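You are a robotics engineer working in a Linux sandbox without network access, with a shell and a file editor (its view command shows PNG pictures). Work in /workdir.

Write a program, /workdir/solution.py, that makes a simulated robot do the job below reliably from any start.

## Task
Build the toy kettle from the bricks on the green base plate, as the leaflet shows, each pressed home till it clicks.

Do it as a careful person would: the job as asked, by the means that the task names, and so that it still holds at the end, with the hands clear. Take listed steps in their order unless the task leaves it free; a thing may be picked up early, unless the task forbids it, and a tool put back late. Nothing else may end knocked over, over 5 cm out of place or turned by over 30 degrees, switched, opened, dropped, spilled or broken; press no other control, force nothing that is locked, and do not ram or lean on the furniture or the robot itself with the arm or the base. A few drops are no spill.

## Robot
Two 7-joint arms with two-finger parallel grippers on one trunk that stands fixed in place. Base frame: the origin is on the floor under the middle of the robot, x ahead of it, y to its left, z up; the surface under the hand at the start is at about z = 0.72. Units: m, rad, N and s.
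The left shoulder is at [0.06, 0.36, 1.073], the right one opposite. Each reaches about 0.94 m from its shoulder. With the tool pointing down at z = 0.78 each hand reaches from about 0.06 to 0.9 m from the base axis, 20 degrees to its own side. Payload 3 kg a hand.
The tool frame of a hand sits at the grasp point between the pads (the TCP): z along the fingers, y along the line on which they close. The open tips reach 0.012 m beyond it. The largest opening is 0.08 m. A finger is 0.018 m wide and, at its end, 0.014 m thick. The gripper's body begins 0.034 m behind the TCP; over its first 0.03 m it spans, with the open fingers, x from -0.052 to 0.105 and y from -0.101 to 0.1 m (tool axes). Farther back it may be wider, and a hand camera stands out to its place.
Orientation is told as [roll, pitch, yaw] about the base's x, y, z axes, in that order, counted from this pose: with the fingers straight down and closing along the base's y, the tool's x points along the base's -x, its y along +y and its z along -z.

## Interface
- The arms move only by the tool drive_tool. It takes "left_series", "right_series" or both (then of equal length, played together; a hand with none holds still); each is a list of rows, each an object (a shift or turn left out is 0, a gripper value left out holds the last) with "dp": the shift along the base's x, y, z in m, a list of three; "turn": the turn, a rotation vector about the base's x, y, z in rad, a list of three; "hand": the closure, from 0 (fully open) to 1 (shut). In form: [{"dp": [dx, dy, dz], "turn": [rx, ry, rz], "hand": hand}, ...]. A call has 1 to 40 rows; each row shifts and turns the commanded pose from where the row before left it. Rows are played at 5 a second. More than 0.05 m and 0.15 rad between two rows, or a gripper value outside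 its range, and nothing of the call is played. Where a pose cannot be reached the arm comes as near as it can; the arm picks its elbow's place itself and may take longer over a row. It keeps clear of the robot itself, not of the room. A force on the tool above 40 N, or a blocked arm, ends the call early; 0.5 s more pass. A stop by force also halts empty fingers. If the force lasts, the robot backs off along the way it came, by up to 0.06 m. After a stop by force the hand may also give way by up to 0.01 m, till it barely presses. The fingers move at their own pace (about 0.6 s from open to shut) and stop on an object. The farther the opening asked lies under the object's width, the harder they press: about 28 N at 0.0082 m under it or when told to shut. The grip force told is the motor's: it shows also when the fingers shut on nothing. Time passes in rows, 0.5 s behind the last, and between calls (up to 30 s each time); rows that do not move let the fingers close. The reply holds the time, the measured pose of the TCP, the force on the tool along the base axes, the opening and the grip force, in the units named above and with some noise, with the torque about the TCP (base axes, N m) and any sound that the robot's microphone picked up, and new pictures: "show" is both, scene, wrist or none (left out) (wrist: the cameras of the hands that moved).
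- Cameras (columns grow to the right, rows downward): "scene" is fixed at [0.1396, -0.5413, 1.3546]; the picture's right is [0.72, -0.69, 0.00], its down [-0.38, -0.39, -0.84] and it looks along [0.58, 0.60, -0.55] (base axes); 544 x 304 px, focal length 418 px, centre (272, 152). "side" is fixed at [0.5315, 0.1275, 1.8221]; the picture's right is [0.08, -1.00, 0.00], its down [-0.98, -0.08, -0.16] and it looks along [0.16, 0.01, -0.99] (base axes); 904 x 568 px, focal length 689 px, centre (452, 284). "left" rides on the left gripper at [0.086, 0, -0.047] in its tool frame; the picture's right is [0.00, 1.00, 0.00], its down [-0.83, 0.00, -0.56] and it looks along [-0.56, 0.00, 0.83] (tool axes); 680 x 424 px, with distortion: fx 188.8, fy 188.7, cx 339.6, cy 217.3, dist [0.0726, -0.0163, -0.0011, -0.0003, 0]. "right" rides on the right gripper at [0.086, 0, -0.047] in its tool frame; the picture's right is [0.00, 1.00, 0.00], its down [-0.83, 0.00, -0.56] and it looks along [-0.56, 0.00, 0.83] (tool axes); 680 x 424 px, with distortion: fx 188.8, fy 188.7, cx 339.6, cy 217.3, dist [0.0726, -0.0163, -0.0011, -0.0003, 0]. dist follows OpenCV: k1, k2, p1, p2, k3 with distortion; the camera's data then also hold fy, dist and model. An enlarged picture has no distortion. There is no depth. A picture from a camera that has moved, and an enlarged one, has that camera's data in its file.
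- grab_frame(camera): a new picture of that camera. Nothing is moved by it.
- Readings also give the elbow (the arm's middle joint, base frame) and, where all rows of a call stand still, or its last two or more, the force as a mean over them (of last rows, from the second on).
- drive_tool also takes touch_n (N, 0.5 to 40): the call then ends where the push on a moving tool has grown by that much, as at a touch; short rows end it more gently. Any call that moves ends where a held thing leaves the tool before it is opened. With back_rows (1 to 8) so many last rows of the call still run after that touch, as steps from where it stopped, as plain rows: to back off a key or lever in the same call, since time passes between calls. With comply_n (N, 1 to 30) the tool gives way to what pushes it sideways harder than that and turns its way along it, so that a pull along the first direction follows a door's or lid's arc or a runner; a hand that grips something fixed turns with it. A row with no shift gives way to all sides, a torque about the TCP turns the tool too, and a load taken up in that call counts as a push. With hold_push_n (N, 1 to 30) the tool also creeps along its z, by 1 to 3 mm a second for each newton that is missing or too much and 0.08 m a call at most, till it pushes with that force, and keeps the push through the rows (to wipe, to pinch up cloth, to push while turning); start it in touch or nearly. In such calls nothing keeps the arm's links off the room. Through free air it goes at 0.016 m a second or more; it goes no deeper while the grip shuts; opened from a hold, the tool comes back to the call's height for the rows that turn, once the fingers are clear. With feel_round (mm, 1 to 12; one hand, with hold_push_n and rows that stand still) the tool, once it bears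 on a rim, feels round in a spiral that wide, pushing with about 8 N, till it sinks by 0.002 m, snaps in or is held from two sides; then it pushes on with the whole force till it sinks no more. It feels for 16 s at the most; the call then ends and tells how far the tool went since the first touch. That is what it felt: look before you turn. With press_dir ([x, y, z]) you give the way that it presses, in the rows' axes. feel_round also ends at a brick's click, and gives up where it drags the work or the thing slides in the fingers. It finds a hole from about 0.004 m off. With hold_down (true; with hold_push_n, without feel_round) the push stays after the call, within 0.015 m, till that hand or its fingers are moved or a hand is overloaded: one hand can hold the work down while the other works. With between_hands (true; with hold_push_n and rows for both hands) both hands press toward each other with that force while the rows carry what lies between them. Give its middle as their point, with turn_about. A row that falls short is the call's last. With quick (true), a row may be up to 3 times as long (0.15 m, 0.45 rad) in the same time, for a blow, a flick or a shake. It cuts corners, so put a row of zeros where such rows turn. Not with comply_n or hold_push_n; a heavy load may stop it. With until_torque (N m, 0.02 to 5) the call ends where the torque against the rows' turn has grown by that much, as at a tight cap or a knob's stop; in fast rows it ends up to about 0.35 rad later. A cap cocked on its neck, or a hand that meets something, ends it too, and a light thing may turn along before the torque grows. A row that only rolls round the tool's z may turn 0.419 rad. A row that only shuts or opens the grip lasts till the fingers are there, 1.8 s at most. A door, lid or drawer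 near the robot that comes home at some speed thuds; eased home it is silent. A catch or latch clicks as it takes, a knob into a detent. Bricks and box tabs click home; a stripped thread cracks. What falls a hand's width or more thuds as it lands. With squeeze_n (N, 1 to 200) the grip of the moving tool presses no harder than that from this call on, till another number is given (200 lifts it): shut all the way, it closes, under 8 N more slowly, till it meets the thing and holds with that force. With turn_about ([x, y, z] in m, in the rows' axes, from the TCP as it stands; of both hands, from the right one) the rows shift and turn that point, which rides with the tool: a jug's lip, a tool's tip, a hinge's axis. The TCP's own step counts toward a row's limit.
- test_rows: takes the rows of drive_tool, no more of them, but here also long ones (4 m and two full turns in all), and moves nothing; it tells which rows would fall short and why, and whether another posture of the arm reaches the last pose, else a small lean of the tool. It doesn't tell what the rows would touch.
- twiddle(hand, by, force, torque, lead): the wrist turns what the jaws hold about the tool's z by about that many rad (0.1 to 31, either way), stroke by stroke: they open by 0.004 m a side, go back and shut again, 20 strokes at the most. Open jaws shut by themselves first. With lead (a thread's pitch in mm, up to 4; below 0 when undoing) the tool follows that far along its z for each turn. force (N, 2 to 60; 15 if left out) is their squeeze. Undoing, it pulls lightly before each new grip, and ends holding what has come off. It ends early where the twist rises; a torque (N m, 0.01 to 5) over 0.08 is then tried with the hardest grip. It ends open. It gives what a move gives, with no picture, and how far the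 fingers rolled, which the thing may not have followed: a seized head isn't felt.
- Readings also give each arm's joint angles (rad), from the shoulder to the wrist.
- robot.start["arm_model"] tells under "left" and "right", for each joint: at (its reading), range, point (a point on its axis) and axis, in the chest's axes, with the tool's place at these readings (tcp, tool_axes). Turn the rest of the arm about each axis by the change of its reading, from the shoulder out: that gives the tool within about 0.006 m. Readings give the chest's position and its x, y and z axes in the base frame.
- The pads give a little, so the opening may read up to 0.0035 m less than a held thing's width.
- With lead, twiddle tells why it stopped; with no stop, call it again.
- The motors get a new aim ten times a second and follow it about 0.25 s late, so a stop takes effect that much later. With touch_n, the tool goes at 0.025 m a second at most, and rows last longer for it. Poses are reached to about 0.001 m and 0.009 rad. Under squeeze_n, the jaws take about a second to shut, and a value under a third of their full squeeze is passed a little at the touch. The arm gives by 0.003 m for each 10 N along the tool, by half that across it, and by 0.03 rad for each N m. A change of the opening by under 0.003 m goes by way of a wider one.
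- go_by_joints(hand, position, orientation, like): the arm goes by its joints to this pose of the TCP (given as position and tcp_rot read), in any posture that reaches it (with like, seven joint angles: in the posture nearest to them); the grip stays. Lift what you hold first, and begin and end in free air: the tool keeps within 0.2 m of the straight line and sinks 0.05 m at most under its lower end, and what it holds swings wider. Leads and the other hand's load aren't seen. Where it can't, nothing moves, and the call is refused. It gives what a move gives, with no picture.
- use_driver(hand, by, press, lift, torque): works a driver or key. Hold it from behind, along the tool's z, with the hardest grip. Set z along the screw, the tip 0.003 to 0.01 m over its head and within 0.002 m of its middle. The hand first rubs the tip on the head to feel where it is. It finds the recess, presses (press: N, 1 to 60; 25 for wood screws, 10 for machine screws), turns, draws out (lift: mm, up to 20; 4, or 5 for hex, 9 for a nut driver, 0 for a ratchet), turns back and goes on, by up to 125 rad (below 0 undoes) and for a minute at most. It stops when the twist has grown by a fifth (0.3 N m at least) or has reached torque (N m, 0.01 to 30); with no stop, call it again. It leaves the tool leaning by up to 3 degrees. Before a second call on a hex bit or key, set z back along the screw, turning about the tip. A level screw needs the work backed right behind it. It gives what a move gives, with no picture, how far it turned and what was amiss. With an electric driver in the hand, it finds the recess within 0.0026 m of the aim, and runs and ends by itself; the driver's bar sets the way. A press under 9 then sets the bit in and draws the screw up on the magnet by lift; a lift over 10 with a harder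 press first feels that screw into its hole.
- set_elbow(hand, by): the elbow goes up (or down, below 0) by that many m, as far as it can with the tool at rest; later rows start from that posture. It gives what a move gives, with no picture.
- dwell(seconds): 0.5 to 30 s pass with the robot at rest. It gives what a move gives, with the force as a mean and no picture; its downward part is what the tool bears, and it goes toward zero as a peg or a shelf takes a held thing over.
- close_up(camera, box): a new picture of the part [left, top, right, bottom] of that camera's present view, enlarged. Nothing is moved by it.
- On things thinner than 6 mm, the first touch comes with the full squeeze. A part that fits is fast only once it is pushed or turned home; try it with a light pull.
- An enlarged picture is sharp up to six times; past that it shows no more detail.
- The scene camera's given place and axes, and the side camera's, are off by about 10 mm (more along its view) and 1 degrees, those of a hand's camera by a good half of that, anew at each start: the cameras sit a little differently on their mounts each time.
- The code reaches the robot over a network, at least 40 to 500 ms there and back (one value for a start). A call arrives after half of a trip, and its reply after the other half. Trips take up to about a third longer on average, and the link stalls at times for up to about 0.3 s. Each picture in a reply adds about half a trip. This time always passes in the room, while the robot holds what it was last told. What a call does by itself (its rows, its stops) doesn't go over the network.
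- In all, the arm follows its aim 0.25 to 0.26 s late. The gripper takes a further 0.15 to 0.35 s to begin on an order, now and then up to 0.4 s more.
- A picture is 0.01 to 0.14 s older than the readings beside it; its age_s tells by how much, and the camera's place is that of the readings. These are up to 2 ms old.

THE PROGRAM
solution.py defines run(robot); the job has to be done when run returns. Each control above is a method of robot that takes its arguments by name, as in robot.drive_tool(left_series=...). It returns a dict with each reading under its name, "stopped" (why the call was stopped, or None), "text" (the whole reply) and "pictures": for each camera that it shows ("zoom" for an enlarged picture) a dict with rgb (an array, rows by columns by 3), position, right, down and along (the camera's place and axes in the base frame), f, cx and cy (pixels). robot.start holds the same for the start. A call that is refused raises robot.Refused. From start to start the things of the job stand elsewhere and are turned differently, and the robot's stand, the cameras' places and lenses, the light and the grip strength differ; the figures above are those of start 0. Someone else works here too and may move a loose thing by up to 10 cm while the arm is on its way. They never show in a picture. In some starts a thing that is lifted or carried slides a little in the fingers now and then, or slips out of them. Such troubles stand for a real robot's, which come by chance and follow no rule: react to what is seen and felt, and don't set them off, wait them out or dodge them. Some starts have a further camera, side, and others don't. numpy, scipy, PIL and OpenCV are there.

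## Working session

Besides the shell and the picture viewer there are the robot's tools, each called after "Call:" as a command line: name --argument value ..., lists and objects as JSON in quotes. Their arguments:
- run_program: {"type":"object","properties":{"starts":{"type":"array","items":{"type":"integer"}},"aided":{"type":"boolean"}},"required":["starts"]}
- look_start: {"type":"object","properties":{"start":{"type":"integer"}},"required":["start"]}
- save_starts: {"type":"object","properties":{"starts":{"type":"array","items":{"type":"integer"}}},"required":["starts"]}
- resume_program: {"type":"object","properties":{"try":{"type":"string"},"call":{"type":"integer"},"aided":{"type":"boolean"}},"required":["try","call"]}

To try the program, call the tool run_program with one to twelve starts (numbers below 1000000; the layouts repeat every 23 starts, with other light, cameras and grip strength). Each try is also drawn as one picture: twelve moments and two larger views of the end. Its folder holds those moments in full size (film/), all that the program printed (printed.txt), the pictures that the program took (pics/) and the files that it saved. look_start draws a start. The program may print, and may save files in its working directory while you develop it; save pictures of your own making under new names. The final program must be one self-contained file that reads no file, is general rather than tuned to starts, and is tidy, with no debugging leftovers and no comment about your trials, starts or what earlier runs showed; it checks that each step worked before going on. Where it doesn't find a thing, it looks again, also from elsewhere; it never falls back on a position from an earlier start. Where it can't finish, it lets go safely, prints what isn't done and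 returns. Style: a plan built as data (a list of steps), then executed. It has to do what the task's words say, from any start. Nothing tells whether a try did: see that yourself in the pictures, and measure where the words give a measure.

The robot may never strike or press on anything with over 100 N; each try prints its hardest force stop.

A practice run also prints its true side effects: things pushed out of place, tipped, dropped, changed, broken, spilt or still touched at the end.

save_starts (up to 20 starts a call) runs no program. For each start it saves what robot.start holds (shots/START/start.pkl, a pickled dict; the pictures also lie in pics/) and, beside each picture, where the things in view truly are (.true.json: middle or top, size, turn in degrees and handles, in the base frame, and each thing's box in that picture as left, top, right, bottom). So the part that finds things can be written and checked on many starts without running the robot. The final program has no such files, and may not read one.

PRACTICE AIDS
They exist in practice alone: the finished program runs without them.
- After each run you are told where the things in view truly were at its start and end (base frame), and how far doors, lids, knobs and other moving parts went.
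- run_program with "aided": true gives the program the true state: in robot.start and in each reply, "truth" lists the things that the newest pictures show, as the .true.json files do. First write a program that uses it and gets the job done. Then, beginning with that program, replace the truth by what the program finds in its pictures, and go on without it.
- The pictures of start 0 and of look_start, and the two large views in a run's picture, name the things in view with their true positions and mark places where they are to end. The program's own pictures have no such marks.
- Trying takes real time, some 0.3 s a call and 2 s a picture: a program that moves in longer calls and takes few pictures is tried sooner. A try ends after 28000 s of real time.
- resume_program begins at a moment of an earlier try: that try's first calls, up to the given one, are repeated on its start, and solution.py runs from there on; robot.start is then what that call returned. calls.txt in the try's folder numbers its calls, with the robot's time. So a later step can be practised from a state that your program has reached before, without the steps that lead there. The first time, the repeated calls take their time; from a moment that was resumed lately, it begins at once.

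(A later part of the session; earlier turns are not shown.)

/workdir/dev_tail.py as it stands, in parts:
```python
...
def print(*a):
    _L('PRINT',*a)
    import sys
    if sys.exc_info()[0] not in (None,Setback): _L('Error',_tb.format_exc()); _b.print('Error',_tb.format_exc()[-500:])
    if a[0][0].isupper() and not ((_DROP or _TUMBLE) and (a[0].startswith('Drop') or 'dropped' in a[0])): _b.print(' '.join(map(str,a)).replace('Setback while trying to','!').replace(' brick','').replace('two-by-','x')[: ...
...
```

View /workdir/runs/040_start167/film.png

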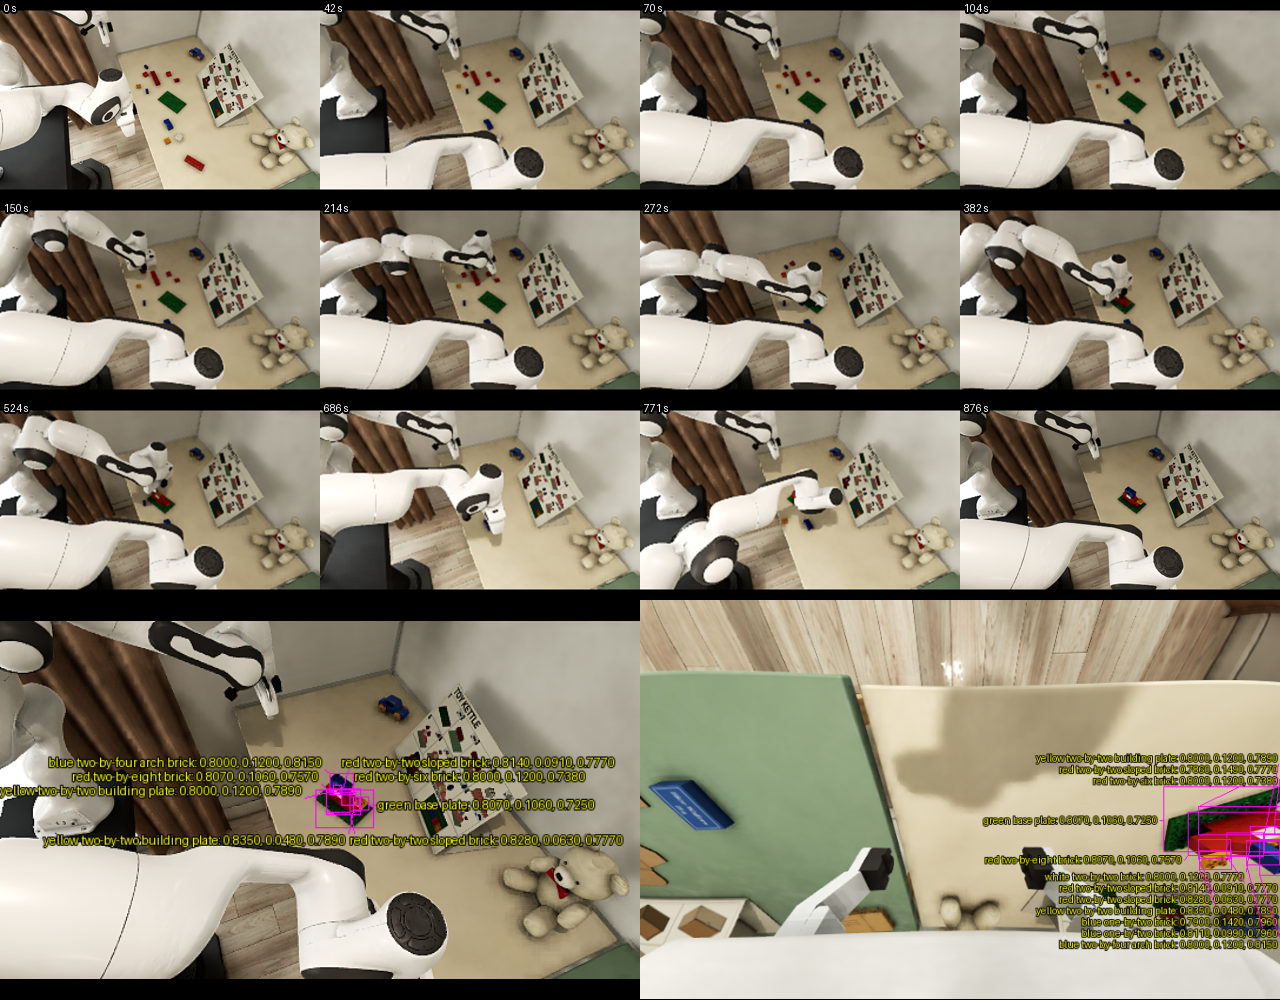

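View /workdir/tmp/g.png

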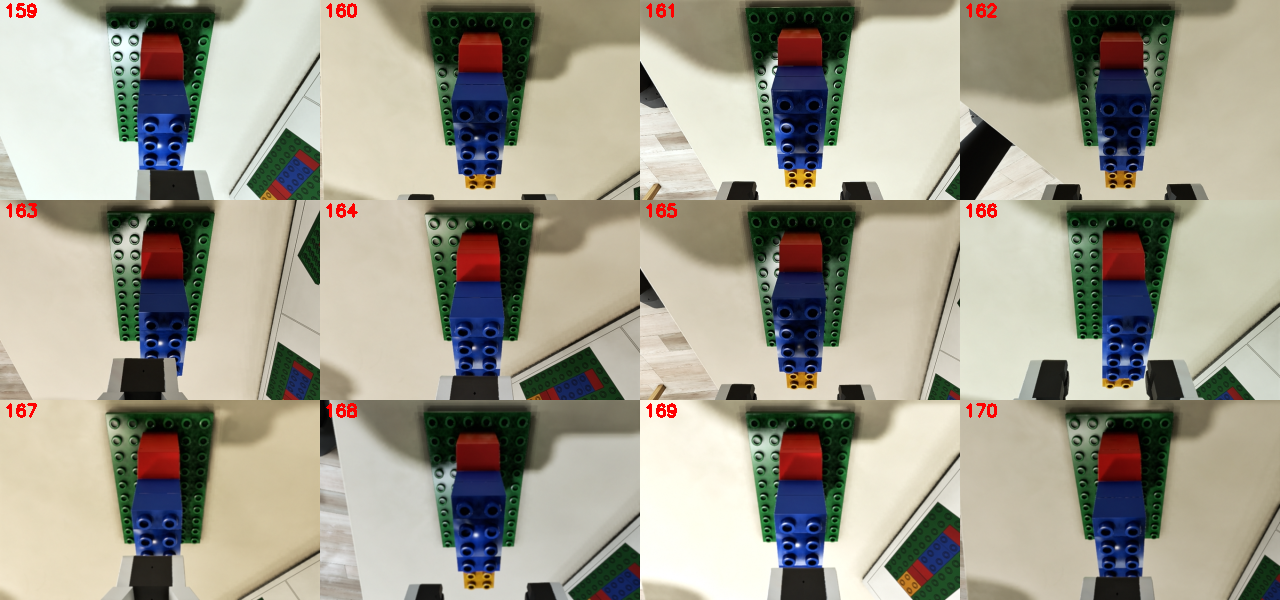

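Call:
run_program --starts '[171,172,173,174,175,176,177,178,179,180,181,182]'

```text
start 171: the program ran to its end; ended at 621 s after 385 calls; force stops 0; side effects: none; picture: runs/041_start171/film.png
truly, at the start (base frame, m): green base plate middle [0.798, 0.08, 0.725], turned -59.0 degrees; red two-by-six brick middle [0.68, -0.256, 0.732], turned -63.0 degrees; red two-by-eight brick middle [0.757, 0.267, 0.732], turned -82.0 degrees; white two-by-two brick middle [0.782, -0.112, 0.732], turned 78.0 degrees; red two-by-two sloped brick middle [0.859, 0.461, 0.732], turned -85.0 degrees; red two-by-two sloped brick middle [0.845, 0.27, 0.732], turned 75.0 degrees; red two-by-two sloped brick middle [0.748, 0.411, 0.732], turned -98.0 degrees; yellow two-by-two building plate middle [0.731, -0.051, 0.725], turned -110.0 degrees; blue one-by-two brick middle [0.675, 0.387, 0.732], turned 59.0 degrees; blue one-by-two brick middle [0.763, 0.501, 0.732], turned 100.0 degrees; blue two-by-four arch brick middle [0.64, -0.036, 0.732], turned -107.0 degrees; yellow two-by-two building plate middle [0.674, 0.218, 0.725], turned 116.0 degrees
truly, at the end (base frame, m): green base plate middle [0.797, 0.081, 0.725], turned -61.0 degrees; red two-by-six brick middle [0.789, 0.095, 0.738], turned -61.0 degrees; red two-by-eight brick middle [0.797, 0.081, 0.757], turned -61.0 degrees; white two-by-two brick middle [0.789, 0.095, 0.777], turned 29.0 degrees; red two-by-two sloped brick middle [0.805, 0.067, 0.777], turned -61.0 degrees; red two-by-two sloped brick middle [0.774, 0.123, 0.777], turned 119.0 degrees; red two-by-two sloped brick middle [0.82, 0.039, 0.776], turned 119.0 degrees; yellow two-by-two building plate middle [0.828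, 0.025, 0.789], turned 119.0 degrees; blue one-by-two brick middle [0.777, 0.116, 0.796], turned 29.0 degrees; blue one-by-two brick middle [0.801, 0.074, 0.796], turned 29.0 degrees; blue two-by-four arch brick middle [0.789, 0.095, 0.815], turned -61.0 degrees; yellow two-by-two building plate middle [0.789, 0.095, 0.789], turned 119.0 degrees
The kettle is built.

start 172: the program ran to its end; ended at 685 s after 361 calls; force stops 2, the hardest at 40 N; side effects: none; picture: runs/041_start172/film.png
truly, at the start (base frame, m): green base plate middle [0.782, 0.086, 0.725], turned -70.0 degrees; red two-by-six brick middle [0.802, -0.246, 0.732], turned -91.0 degrees; red two-by-eight brick middle [0.735, 0.398, 0.732], turned -91.0 degrees; white two-by-two brick middle [0.848, -0.103, 0.732], turned 96.0 degrees; red two-by-two sloped brick middle [0.925, 0.392, 0.732], turned -59.0 degrees; red two-by-two sloped brick middle [0.801, 0.245, 0.732], turned 103.0 degrees; red two-by-two sloped brick middle [0.81, 0.404, 0.732], turned -112.0 degrees; yellow two-by-two building plate middle [0.696, -0.141, 0.725], turned -81.0 degrees; blue one-by-two brick middle [0.676, 0.348, 0.732], turned 120.0 degrees; blue one-by-two brick middle [0.657, 0.441, 0.732], turned 122.0 degrees; blue two-by-four arch brick middle [0.757, -0.09, 0.732], turned -105.0 degrees; yellow two-by-two building plate middle [0.727, 0.284, 0.725], turned 126.0 degrees
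truly, at the end (base frame, m): green base plate middle [0.783, 0.086, 0.725], turned -70.0 degrees; red two-by-six brick middle [0.778, 0.101, 0.738], turned -70.0 degrees; red two-by-eight brick middle [0.783, 0.086, 0.757], turned -70.0 degrees; white two-by-two brick middle [0.778, 0.101, 0.777], turned -160.0 degrees; red two-by-two sloped brick middle [0.789, 0.071, 0.776], turned -70.0 degrees; red two-by-two sloped brick middle [0.766, 0.131, 0.777], turned 110.0 degrees; red two-by-two sloped brick middle [0.8, 0.041, 0.776], turned 110.0 degrees; yellow two-by-two building plate middle [0.805, 0.026, 0.789], turned -69.0 degrees; blue one-by-two brick middle [0.786, 0.079, 0.796], turned 20.0 degrees; blue one-by-two brick middle [0.769, 0.124, 0.796], turned 20.0 degrees; blue two-by-four arch brick middle [0.778, 0.102, 0.815], turned -70.0 degrees; yellow two-by-two building plate middle [0.777, 0.101, 0.789], turned 110.0 degrees
The kettle is built.

start 173: the program ran to its end; ended at 683 s after 408 calls; force stops 0; side effects: none; picture: runs/041_start173/film.png
truly, at the start (base frame, m): green base plate middle [0.819, 0.113, 0.725], turned -85.0 degrees; red two-by-six brick middle [0.668, -0.258, 0.732], turned -81.0 degrees; red two-by-eight brick middle [0.885, 0.329, 0.732], turned -95.0 degrees; white two-by-two brick middle [0.794, -0.031, 0.732], turned 68.0 degrees; red two-by-two sloped brick middle [0.772, 0.435, 0.732], turned -96.0 degrees; red two-by-two sloped brick middle [0.725, 0.217, 0.732], turned 53.0 degrees; red two-by-two sloped brick middle [0.783, 0.355, 0.732], turned -99.0 degrees; yellow two-by-two building plate middle [0.718, -0.151, 0.725], turned -94.0 degrees; blue one-by-two brick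 middle [0.686, 0.373, 0.732], turned 56.0 degrees; blue one-by-two brick middle [0.644, 0.364, 0.732], turned 77.0 degrees; blue two-by-four arch brick middle [0.718, 0.006, 0.732], turned -99.0 degrees; yellow two-by-two building plate middle [0.641, 0.183, 0.725], turned 118.0 degrees
truly, at the end (base frame, m): green base plate middle [0.819, 0.112, 0.725], turned -85.0 degrees; red two-by-six brick middle [0.817, 0.128, 0.738], turned -85.0 degrees; red two-by-eight brick middle [0.819, 0.112, 0.757], turned -85.0 degrees; white two-by-two brick middle [0.817, 0.128, 0.777], turned 95.0 degrees; red two-by-two sloped brick middle [0.823, 0.065, 0.776], turned 95.0 degrees; red two-by-two sloped brick middle [0.815, 0.16, 0.776], turned 95.0 degrees; red two-by-two sloped brick middle [0.82, 0.097, 0.776], turned -85.0 degrees; yellow two-by-two building plate middle [0.824, 0.049, 0.789], turned -85.0 degrees; blue one-by-two brick middle [0.815, 0.152, 0.796], turned 5.0 degrees; blue one-by-two brick middle [0.819, 0.104, 0.796], turned 5.0 degrees; blue two-by-four arch brick middle [0.817, 0.128, 0.815], turned -85.0 degrees; yellow two-by-two building plate middle [0.817, 0.128, 0.789], turned 95.0 degrees
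The kettle is built.

start 174: the program ran to its end; ended at 607 s after 369 calls; force stops 0; side effects: none; picture: runs/041_start174/film.png
truly, at the start (base frame, m): green base plate middle [0.76, 0.098, 0.725], turned -108.0 degrees; red two-by-six brick middle [0.847, -0.264, 0.732], turned -95.0 degrees; red two-by-eight brick middle [0.751, 0.424, 0.732], turned -69.0 degrees; white two-by-two brick middle [0.853, -0.042, 0.732], turned 60.0 degrees; red two-by-two sloped brick middle [0.893, 0.35, 0.732], turned -52.0 degrees; red two-by-two sloped brick middle [0.756, 0.223, 0.732], turned 77.0 degrees; red two-by-two sloped brick middle [0.811, 0.268, 0.732], turned -73.0 degrees; yellow two-by-two building plate middle [0.639, -0.121, 0.725], turned -109.0 degrees; blue one-by-two brick middle [0.614, 0.363, 0.732], turned 92.0 degrees; blue one-by-two brick middle [0.641, 0.413, 0.732], turned 114.0 degrees; blue two-by-four arch brick middle [0.752, -0.104, 0.732], turned -99.0 degrees; yellow two-by-two building plate middle [0.715, 0.309, 0.725], turned 110.0 degrees
truly, at the end (base frame, m): green base plate middle [0.76, 0.1, 0.725], turned -107.0 degrees; red two-by-six brick middle [0.764, 0.115, 0.738], turned -107.0 degrees; red two-by-eight brick middle [0.76, 0.1, 0.757], turned -107.0 degrees; white two-by-two brick middle [0.764, 0.115, 0.776], turned -17.0 degrees; red two-by-two sloped brick middle [0.755, 0.084, 0.776], turned -107.0 degrees; red two-by-two sloped brick middle [0.774, 0.145, 0.777], turned 73.0 degrees; red two-by-two sloped brick middle [0.745, 0.054, 0.776], turned 73.0 degrees; yellow two-by-two building plate middle [0.741, 0.038, 0.789], turned -107.0 degrees; blue one-by-two brick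 middle [0.771, 0.138, 0.796], turned -17.0 degrees; blue one-by-two brick middle [0.757, 0.092, 0.796], turned -17.0 degrees; blue two-by-four arch brick middle [0.764, 0.115, 0.815], turned -107.0 degrees; yellow two-by-two building plate middle [0.764, 0.115, 0.789], turned 73.0 degrees
The kettle is built.

start 175: the program ran to its end; ended at 763 s after 411 calls; force stops 1, the hardest at 40 N; side effects: none; picture: runs/041_start175/film.png
truly, at the start (base frame, m): green base plate middle [0.756, 0.113, 0.725], turned -96.0 degrees; red two-by-six brick middle [0.73, -0.283, 0.732], turned -91.0 degrees; red two-by-eight brick middle [0.765, 0.415, 0.732], turned -96.0 degrees; white two-by-two brick middle [0.799, -0.119, 0.732], turned 69.0 degrees; red two-by-two sloped brick middle [0.88, 0.409, 0.732], turned -100.0 degrees; red two-by-two sloped brick middle [0.763, 0.229, 0.732], turned 94.0 degrees; red two-by-two sloped brick middle [0.83, 0.295, 0.732], turned -125.0 degrees; yellow two-by-two building plate middle [0.648, -0.097, 0.725], turned -100.0 degrees; blue one-by-two brick middle [0.662, 0.342, 0.732], turned 72.0 degrees; blue one-by-two brick middle [0.616, 0.36, 0.732], turned 114.0 degrees; blue two-by-four arch brick middle [0.752, -0.046, 0.732], turned -85.0 degrees; yellow two-by-two building plate middle [0.626, 0.194, 0.725], turned 63.0 degrees
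truly, at the end (base frame, m): green base plate middle [0.752, 0.12, 0.725], turned -95.0 degrees; red two-by-six brick middle [0.753, 0.136, 0.738], turned -95.0 degrees; red two-by-eight brick middle [0.752, 0.12, 0.757], turned -95.0 degrees; white two-by-two brick middle [0.753, 0.136, 0.776], turned 85.0 degrees; red two-by-two sloped brick middle [0.751, 0.104, 0.776], turned -95.0 degrees; red two-by-two sloped brick middle [0.756, 0.168, 0.776], turned 85.0 degrees; red two-by-two sloped brick middle [0.748, 0.072, 0.777], turned 85.0 degrees; yellow two-by-two building plate middle [0.753, 0.136, 0.789], turned -95.0 degrees; blue one-by-two brick middle [0.755, 0.16, 0.796], turned -5.0 degrees; blue one-by-two brick middle [0.751, 0.112, 0.796], turned -5.0 degrees; blue two-by-four arch brick middle [0.753, 0.136, 0.815], turned 85.0 degrees; yellow two-by-two building plate middle [0.747, 0.056, 0.789], turned -4.0 degrees
Setback while trying to set the red two-by-six brick at column 2: the part slipped out of the fingers
Setback while trying to set the red sloped brick at column 2: the part slipped out of the fingers
The kettle is built.

start 176: the program ran to its end; ended at 706 s after 395 calls; force stops 1, the hardest at 40 N; side effects: none; picture: runs/041_start176/film.png
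truly, at the start (base frame, m): green base plate middle [0.78, 0.089, 0.725], turned -88.0 degrees; red two-by-six brick middle [0.773, -0.243, 0.732], turned -82.0 degrees; red two-by-eight brick middle [0.768, 0.368, 0.732], turned -87.0 degrees; white two-by-two brick middle [0.864, -0.034, 0.732], turned 81.0 degrees; red two-by-two sloped brick middle [0.849, 0.436, 0.732], turned -87.0 degrees; red two-by-two sloped brick middle [0.913, 0.279, 0.732], turned 115.0 degrees; red two-by-two sloped brick middle [0.794, 0.269, 0.732], turned -73.0 degrees; yellow two-by-two building plate middle [0.63, 0.008, 0.725], turned -106.0 degrees; blue one-by-two brick middle [0.642, 0.366, 0.732], turned 105.0 degrees; blue one-by-two brick middle [0.67, 0.421, 0.732], turned 96.0 degrees; blue two-by-four arch brick middle [0.751, -0.119, 0.732], turned -77.0 degrees; yellow two-by-two building plate middle [0.665, 0.295, 0.725], turned 83.0 degrees
truly, at the end (base frame, m): green base plate middle [0.78, 0.089, 0.725], turned -90.0 degrees; red two-by-six brick middle [0.78, 0.105, 0.738], turned -90.0 degrees; red two-by-eight brick middle [0.78, 0.089, 0.757], turned -90.0 degrees; white two-by-two brick middle [0.78, 0.105, 0.777], turned 0.0 degrees; red two-by-two sloped brick middle [0.78, 0.041, 0.776], turned 90.0 degrees; red two-by-two sloped brick middle [0.78, 0.137, 0.776], turned 90.0 degrees; red two-by-two sloped brick middle [0.78, 0.073, 0.776], turned -90.0 degrees; yellow two-by-two building plate middle [0.78, 0.105, 0.789], turned -90.0 degrees; blue one-by-two brick middle [0.78, 0.081, 0.796], turned 0.0 degrees; blue one-by-two brick middle [0.78, 0.129, 0.796], turned 0.0 degrees; blue two-by-four arch brick middle [0.78, 0.105, 0.815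], turned -90.0 degrees; yellow two-by-two building plate middle [0.781, 0.025, 0.789], turned 0.0 degrees
Setback while trying to bring the parts and the plate within reach: the red sloped brick is not where it was
The kettle is built.

start 177: the program ran to its end; ended at 920 s after 420 calls; force stops 1, the hardest at 40 N; side effects: none; picture: runs/041_start177/film.png
truly, at the start (base frame, m): green base plate middle [0.769, 0.077, 0.725], turned -104.0 degrees; red two-by-six brick middle [0.739, -0.258, 0.732], turned -101.0 degrees; red two-by-eight brick middle [0.733, 0.406, 0.732], turned -97.0 degrees; white two-by-two brick middle [0.838, -0.125, 0.732], turned 106.0 degrees; red two-by-two sloped brick middle [0.879, 0.426, 0.732], turned -114.0 degrees; red two-by-two sloped brick middle [0.807, 0.213, 0.732], turned 100.0 degrees; red two-by-two sloped brick middle [0.796, 0.336, 0.732], turned -122.0 degrees; yellow two-by-two building plate middle [0.64, -0.035, 0.725], turned -85.0 degrees; blue one-by-two brick middle [0.745, 0.292, 0.732], turned 102.0 degrees; blue one-by-two brick middle [0.663, 0.47, 0.732], turned 91.0 degrees; blue two-by-four arch brick middle [0.768, -0.087, 0.732], turned -92.0 degrees; yellow two-by-two building plate middle [0.634, 0.182, 0.725], turned 67.0 degrees
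truly, at the end (base frame, m): green base plate middle [0.76, 0.089, 0.725], turned -103.0 degrees; red two-by-six brick middle [0.764, 0.105, 0.738], turned -103.0 degrees; red two-by-eight brick middle [0.76, 0.089, 0.757], turned -103.0 degrees; white two-by-two brick middle [0.764, 0.105, 0.776], turned -13.0 degrees; red two-by-two sloped brick middle [0.756, 0.074, 0.776], turned -103.0 degrees; red two-by-two sloped brick middle [0.771, 0.136, 0.776], turned 77.0 degrees; red two-by-two sloped brick middle [0.749, 0.043, 0.777], turned 77.0 degrees; yellow two-by-two building plate middle [0.764, 0.105, 0.789], turned -103.0 degrees; blue one-by-two brick middle [0.758, 0.082, 0.796], turned -13.0 degrees; blue one-by-two brick middle [0.769, 0.128, 0.796], turned -13.0 degrees; blue two-by-four arch brick middle [0.764, 0.105, 0.815], turned 77.0 degrees; yellow two-by-two building plate middle [0.745, 0.027, 0.789], turned -13.0 degrees
Setback while trying to bring the parts and the plate within reach: the white two-by-two brick lies otherwise than it seemed
The kettle is built.

start 178: the program ran to its end; ended at 755 s after 427 calls; force stops 1, the hardest at 40 N; side effects: none; picture: runs/041_start178/film.png
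truly, at the start (base frame, m): green base plate middle [0.77, 0.098, 0.725], turned -74.0 degrees; red two-by-six brick middle [0.741, -0.255, 0.732], turned -88.0 degrees; red two-by-eight brick middle [0.75, 0.427, 0.732], turned -66.0 degrees; white two-by-two brick middle [0.817, -0.145, 0.732], turned 73.0 degrees; red two-by-two sloped brick middle [0.885, 0.398, 0.732], turned -115.0 degrees; red two-by-two sloped brick middle [0.835, 0.222, 0.732], turned 97.0 degrees; red two-by-two sloped brick middle [0.837, 0.299, 0.732], turned -81.0 degrees; yellow two-by-two building plate middle [0.696, -0.041, 0.725], turned -91.0 degrees; blue one-by-two brick middle [0.745, 0.261, 0.732], turned 93.0 degrees; blue one-by-two brick middle [0.632, 0.339, 0.732], turned 74.0 degrees; blue two-by-four arch brick middle [0.752, -0.132, 0.732], turned -96.0 degrees; yellow two-by-two building plate middle [0.758, 0.315, 0.725], turned 71.0 degrees
truly, at the end (base frame, m): green base plate middle [0.771, 0.099, 0.725], turned -73.0 degrees; red two-by-six brick middle [0.766, 0.115, 0.738], turned -73.0 degrees; red two-by-eight brick middle [0.771, 0.099, 0.757], turned -73.0 degrees; white two-by-two brick middle [0.766, 0.115, 0.777], turned 107.0 degrees; red two-by-two sloped brick middle [0.785, 0.053, 0.776], turned 107.0 degrees; red two-by-two sloped brick middle [0.757, 0.145, 0.777], turned 107.0 degrees; red two-by-two sloped brick middle [0.775, 0.084, 0.777], turned -73.0 degrees; yellow two-by-two building plate middle [0.766, 0.115, 0.789], turned -73.0 degrees; blue one-by-two brick middle [0.773, 0.092, 0.796], turned -163.0 degrees; blue one-by-two brick middle [0.759, 0.138, 0.796], turned 17.0 degrees; blue two-by-four arch brick middle [0.766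, 0.115, 0.815], turned -73.0 degrees; yellow two-by-two building plate middle [0.79, 0.038, 0.789], turned 17.0 degrees
Setback while trying to bring the parts and the plate within reach: the blue arch brick is not where it was
Setback while trying to set the blue one-by-two brick at column 6: the blue one-by-two brick is not as it should be in the fingers
The kettle is built.

start 179: the program ran to its end; ended at 706 s after 344 calls; force stops 0; side effects: none; picture: runs/041_start179/film.png
truly, at the start (base frame, m): green base plate middle [0.746, 0.114, 0.725], turned -92.0 degrees; red two-by-six brick middle [0.787, -0.251, 0.732], turned -57.0 degrees; red two-by-eight brick middle [0.768, 0.336, 0.732], turned -88.0 degrees; white two-by-two brick middle [0.786, -0.054, 0.732], turned 101.0 degrees; red two-by-two sloped brick middle [0.921, 0.403, 0.732], turned -77.0 degrees; red two-by-two sloped brick middle [0.867, 0.252, 0.732], turned 118.0 degrees; red two-by-two sloped brick middle [0.838, 0.319, 0.732], turned -72.0 degrees; yellow two-by-two building plate middle [0.743, -0.136, 0.725], turned -71.0 degrees; blue one-by-two brick middle [0.673, 0.371, 0.732], turned 103.0 degrees; blue one-by-two brick middle [0.702, 0.444, 0.732], turned 128.0 degrees; blue two-by-four arch brick middle [0.63, -0.087, 0.732], turned -72.0 degrees; yellow two-by-two building plate middle [0.654, 0.312, 0.725], turned 109.0 degrees
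truly, at the end (base frame, m): green base plate middle [0.746, 0.119, 0.725], turned -90.0 degrees; red two-by-six brick middle [0.746, 0.135, 0.738], turned -90.0 degrees; red two-by-eight brick middle [0.746, 0.119, 0.757], turned -90.0 degrees; white two-by-two brick middle [0.746, 0.135, 0.777], turned 90.0 degrees; red two-by-two sloped brick middle [0.746, 0.071, 0.776], turned 90.0 degrees; red two-by-two sloped brick middle [0.746, 0.167, 0.776], turned 90.0 degrees; red two-by-two sloped brick middle [0.746, 0.103, 0.777], turned -90.0 degrees; yellow two-by-two building plate middle [0.746, 0.135, 0.789], turned -90.0 degrees; blue one-by-two brick middle [0.746, 0.159, 0.796], turned 0.0 degrees; blue one-by-two brick middle [0.746, 0.111, 0.796], turned 0.0 degrees; blue two-by-four arch brick middle [0.746, 0.135, 0.815], turned -90.0 degrees; yellow two-by-two building plate middle [0.746, 0.055, 0.789], turned 91.0 degrees
The kettle is built.

start 180: the program ran to its end; ended at 652 s after 364 calls; force stops 0; side effects: none; picture: runs/041_start180/film.png
truly, at the start (base frame, m): green base plate middle [0.777, 0.09, 0.725], turned -60.0 degrees; red two-by-six brick middle [0.759, -0.288, 0.732], turned -71.0 degrees; red two-by-eight brick middle [0.753, 0.306, 0.732], turned -87.0 degrees; white two-by-two brick middle [0.864, -0.116, 0.732], turned 86.0 degrees; red two-by-two sloped brick middle [0.938, 0.415, 0.732], turned -89.0 degrees; red two-by-two sloped brick middle [0.816, 0.229, 0.732], turned 89.0 degrees; red two-by-two sloped brick middle [0.82, 0.359, 0.732], turned -70.0 degrees; yellow two-by-two building plate middle [0.692, -0.038, 0.725], turned -75.0 degrees; blue one-by-two brick middle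 [0.698, 0.343, 0.732], turned 80.0 degrees; blue one-by-two brick middle [0.634, 0.351, 0.732], turned 68.0 degrees; blue two-by-four arch brick middle [0.768, -0.091, 0.732], turned -103.0 degrees; yellow two-by-two building plate middle [0.623, 0.282, 0.725], turned 89.0 degrees
truly, at the end (base frame, m): green base plate middle [0.776, 0.09, 0.725], turned -61.0 degrees; red two-by-six brick middle [0.768, 0.104, 0.738], turned -61.0 degrees; red two-by-eight brick middle [0.776, 0.09, 0.757], turned -61.0 degrees; white two-by-two brick middle [0.768, 0.104, 0.777], turned 29.0 degrees; red two-by-two sloped brick middle [0.8, 0.048, 0.777], turned 119.0 degrees; red two-by-two sloped brick middle [0.752, 0.132, 0.777], turned 119.0 degrees; red two-by-two sloped brick middle [0.784, 0.076, 0.777], turned -60.0 degrees; yellow two-by-two building plate middle [0.768, 0.104, 0.789], turned -61.0 degrees; blue one-by-two brick middle [0.78, 0.083, 0.796], turned 30.0 degrees; blue one-by-two brick middle [0.756, 0.124, 0.796], turned 29.0 degrees; blue two-by-four arch brick middle [0.768, 0.104, 0.815], turned -61.0 degrees; yellow two-by-two building plate middle [0.807, 0.034, 0.789], turned 120.0 degrees
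Setback while trying to set the red sloped brick at column 8: the part slipped out of the fingers
The kettle is built.

start 181: the program ran to its end; ended at 746 s after 414 calls; force stops 1, the hardest at 40 N; side effects: none; picture: runs/041_start181/film.png
truly, at the start (base frame, m): green base plate middle [0.769, 0.037, 0.725], turned -100.0 degrees; red two-by-six brick middle [0.811, -0.263, 0.732], turned -80.0 degrees; red two-by-eight brick middle [0.758, 0.354, 0.732], turned -74.0 degrees; white two-by-two brick middle [0.791, -0.113, 0.732], turned 109.0 degrees; red two-by-two sloped brick middle [0.935, 0.303, 0.732], turned -107.0 degrees; red two-by-two sloped brick middle [0.753, 0.229, 0.732], turned 62.0 degrees; red two-by-two sloped brick middle [0.879, 0.308, 0.732], turned -61.0 degrees; yellow two-by-two building plate middle [0.686, -0.15, 0.725], turned -85.0 degrees; blue one-by-two brick middle [0.693, 0.371, 0.732], turned 116.0 degrees; blue one-by-two brick middle [0.704, 0.457, 0.732], turned 98.0 degrees; blue two-by-four arch brick middle [0.634, -0.048, 0.732], turned -78.0 degrees; yellow two-by-two building plate middle [0.669, 0.224, 0.725], turned 73.0 degrees
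truly, at the end (base frame, m): green base plate middle [0.771, 0.038, 0.725], turned -98.0 degrees; red two-by-six brick middle [0.773, 0.054, 0.738], turned -98.0 degrees; red two-by-eight brick middle [0.771, 0.038, 0.757], turned -98.0 degrees; white two-by-two brick middle [0.773, 0.054, 0.777], turned 82.0 degrees; red two-by-two sloped brick middle [0.765, -0.01, 0.776], turned 82.0 degrees; red two-by-two sloped brick middle [0.777, 0.085, 0.777], turned 82.0 degrees; red two-by-two sloped brick middle [0.769, 0.022, 0.777], turned -98.0 degrees; yellow two-by-two building plate middle [0.773, 0.054, 0.789], turned -98.0 degrees; blue one-by-two brick middle [0.77, 0.03, 0.796], turned -8.0 degrees; blue one-by-two brick middle [0.776, 0.077, 0.796], turned -8.0 degrees; blue two-by-four arch brick middle [0.773, 0.053, 0.815], turned -98.0 degrees; yellow two-by-two building plate middle [0.763, -0.026, 0.789], turned -7.0 degrees
The kettle is built.

start 182: the program ran to its end; ended at 728 s after 387 calls; force stops 1, the hardest at 40 N; side effects: none; picture: runs/041_start182/film.png
truly, at the start (base frame, m): green base plate middle [0.781, 0.106, 0.725], turned -84.0 degrees; red two-by-six brick middle [0.768, -0.275, 0.732], turned -95.0 degrees; red two-by-eight brick middle [0.755, 0.423, 0.732], turned -114.0 degrees; white two-by-two brick middle [0.864, -0.116, 0.732], turned 106.0 degrees; red two-by-two sloped brick middle [0.856, 0.454, 0.732], turned -97.0 degrees; red two-by-two sloped brick middle [0.828, 0.24, 0.732], turned 101.0 degrees; red two-by-two sloped brick middle [0.734, 0.238, 0.732], turned -80.0 degrees; yellow two-by-two building plate middle [0.638, -0.034, 0.725], turned -87.0 degrees; blue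 one-by-two brick middle [0.771, 0.3, 0.732], turned 78.0 degrees; blue one-by-two brick middle [0.616, 0.314, 0.732], turned 106.0 degrees; blue two-by-four arch brick middle [0.746, -0.125, 0.732], turned -107.0 degrees; yellow two-by-two building plate middle [0.677, 0.226, 0.725], turned 130.0 degrees
truly, at the end (base frame, m): green base plate middle [0.78, 0.106, 0.725], turned -84.0 degrees; red two-by-six brick middle [0.778, 0.122, 0.738], turned -84.0 degrees; red two-by-eight brick middle [0.78, 0.106, 0.757], turned -84.0 degrees; white two-by-two brick middle [0.778, 0.122, 0.777], turned 96.0 degrees; red two-by-two sloped brick middle [0.785, 0.058, 0.776], turned 96.0 degrees; red two-by-two sloped brick middle [0.774, 0.154, 0.777], turned 96.0 degrees; red two-by-two sloped brick middle [0.782, 0.09, 0.777], turned -84.0 degrees; yellow two-by-two building plate middle [0.787, 0.042, 0.789], turned -83.0 degrees; blue one-by-two brick middle [0.775, 0.146, 0.796], turned 6.0 degrees; blue one-by-two brick middle [0.781, 0.098, 0.796], turned 6.0 degrees; blue two-by-four arch brick middle [0.778, 0.122, 0.815], turned -84.0 degrees; yellow two-by-two building plate middle [0.778, 0.122, 0.789], turned 96.0 degrees
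The kettle is built.
```

```bash
cd /workdir && python - <<'E'
import cv2,glob,numpy as np
ims=[]
for d in sorted(glob.glob('runs/041_*')):
    f=sorted(glob.glob(d+'/pics/*_zoom.png'))[-1]; im=cv2.resize(cv2.imread(f),(320,200),interpolation=cv2.INTER_AREA)
    cv2.putText(im,d[-3:],(4,16),0,.55,(0,0,255),2); ims.append(im)
cv2.imwrite('tmp/g.png',np.vstack([np.hstack(ims[i:i+4]) for i in range(0,12,4)]))
E
cmp solution.py runs/041_start182/solution.py && cmp solution.py tmp/final_v9.py && echo same; grep -H Setback runs/04[01]_*/printed.txt | sed -E 's#runs/04._start([0-9]+)/printed.txt:.*: #\1 #'; grep -l "kettle is built" runs/04[01]_*/printed.txt | wc -l
```

```text
same
159 the blue one-by-two brick is not where it was
160 the yellow two-by-two plate is not where it was
163 the part slipped out of the fingers
166 the red two-by-six brick is not where it was
167 the blue one-by-two brick is not where it was
167 the part slipped out of the fingers
167 the part slipped out of the fingers
175 the part slipped out of the fingers
175 the part slipped out of the fingers
176 the red sloped brick is not where it was
177 the white two-by-two brick lies otherwise than it seemed
178 the blue arch brick is not where it was
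178 the blue one-by-two brick is not as it should be in the fingers
180 the part slipped out of the fingers
24
```

View /workdir/tmp/g.png

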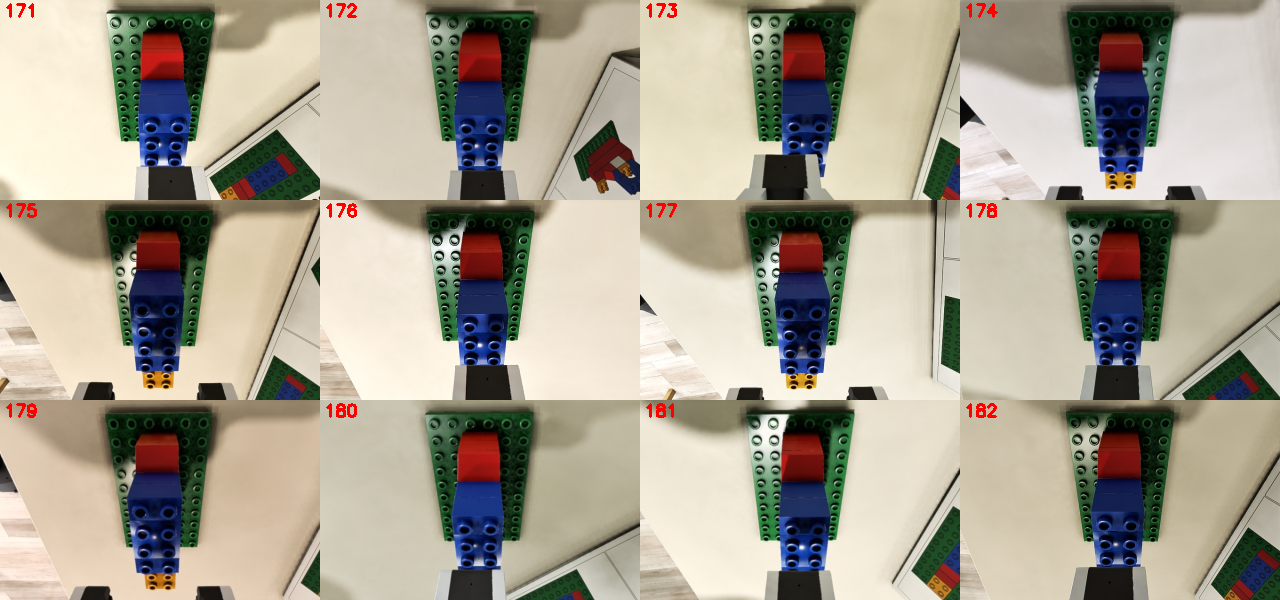

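```bash
cd /workdir && cmp solution.py tmp/final_v9.py && echo identical && python3 -c "import ast;ast.parse(open('solution.py').read());print('parses')" && wc -l solution.py && grep -nE "open\(|pickle|truth|imwrite|\.save\(|np\.load" solution.py | head
```

```text
identical
parses
2168 solution.py
```

View /workdir/tmp/g.png

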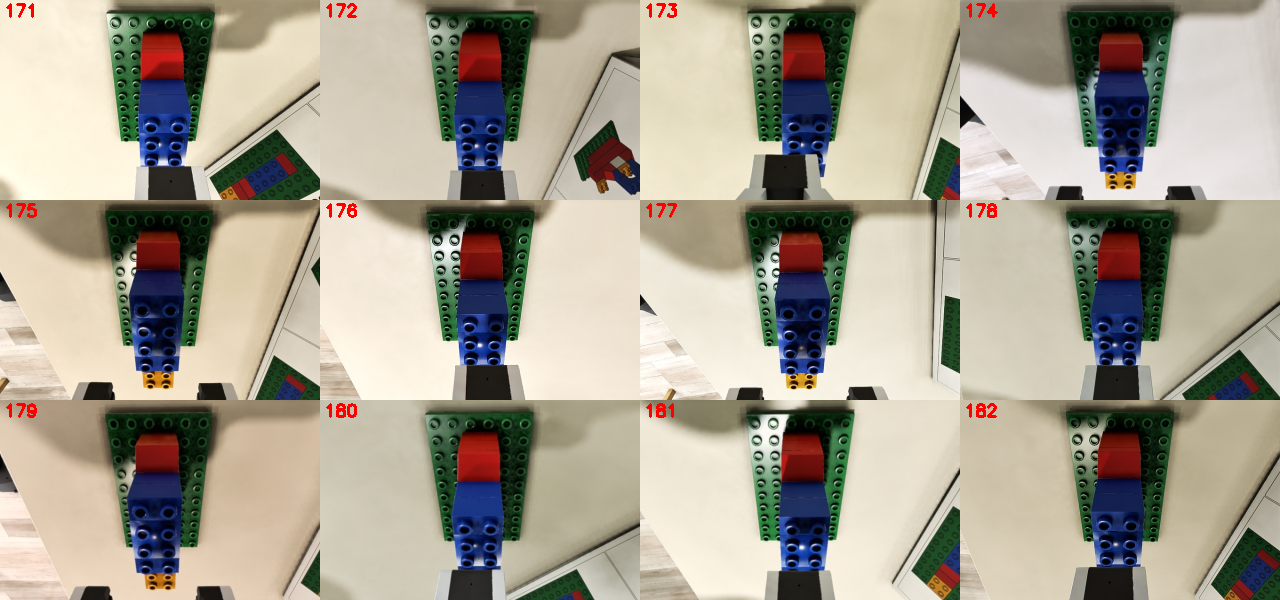

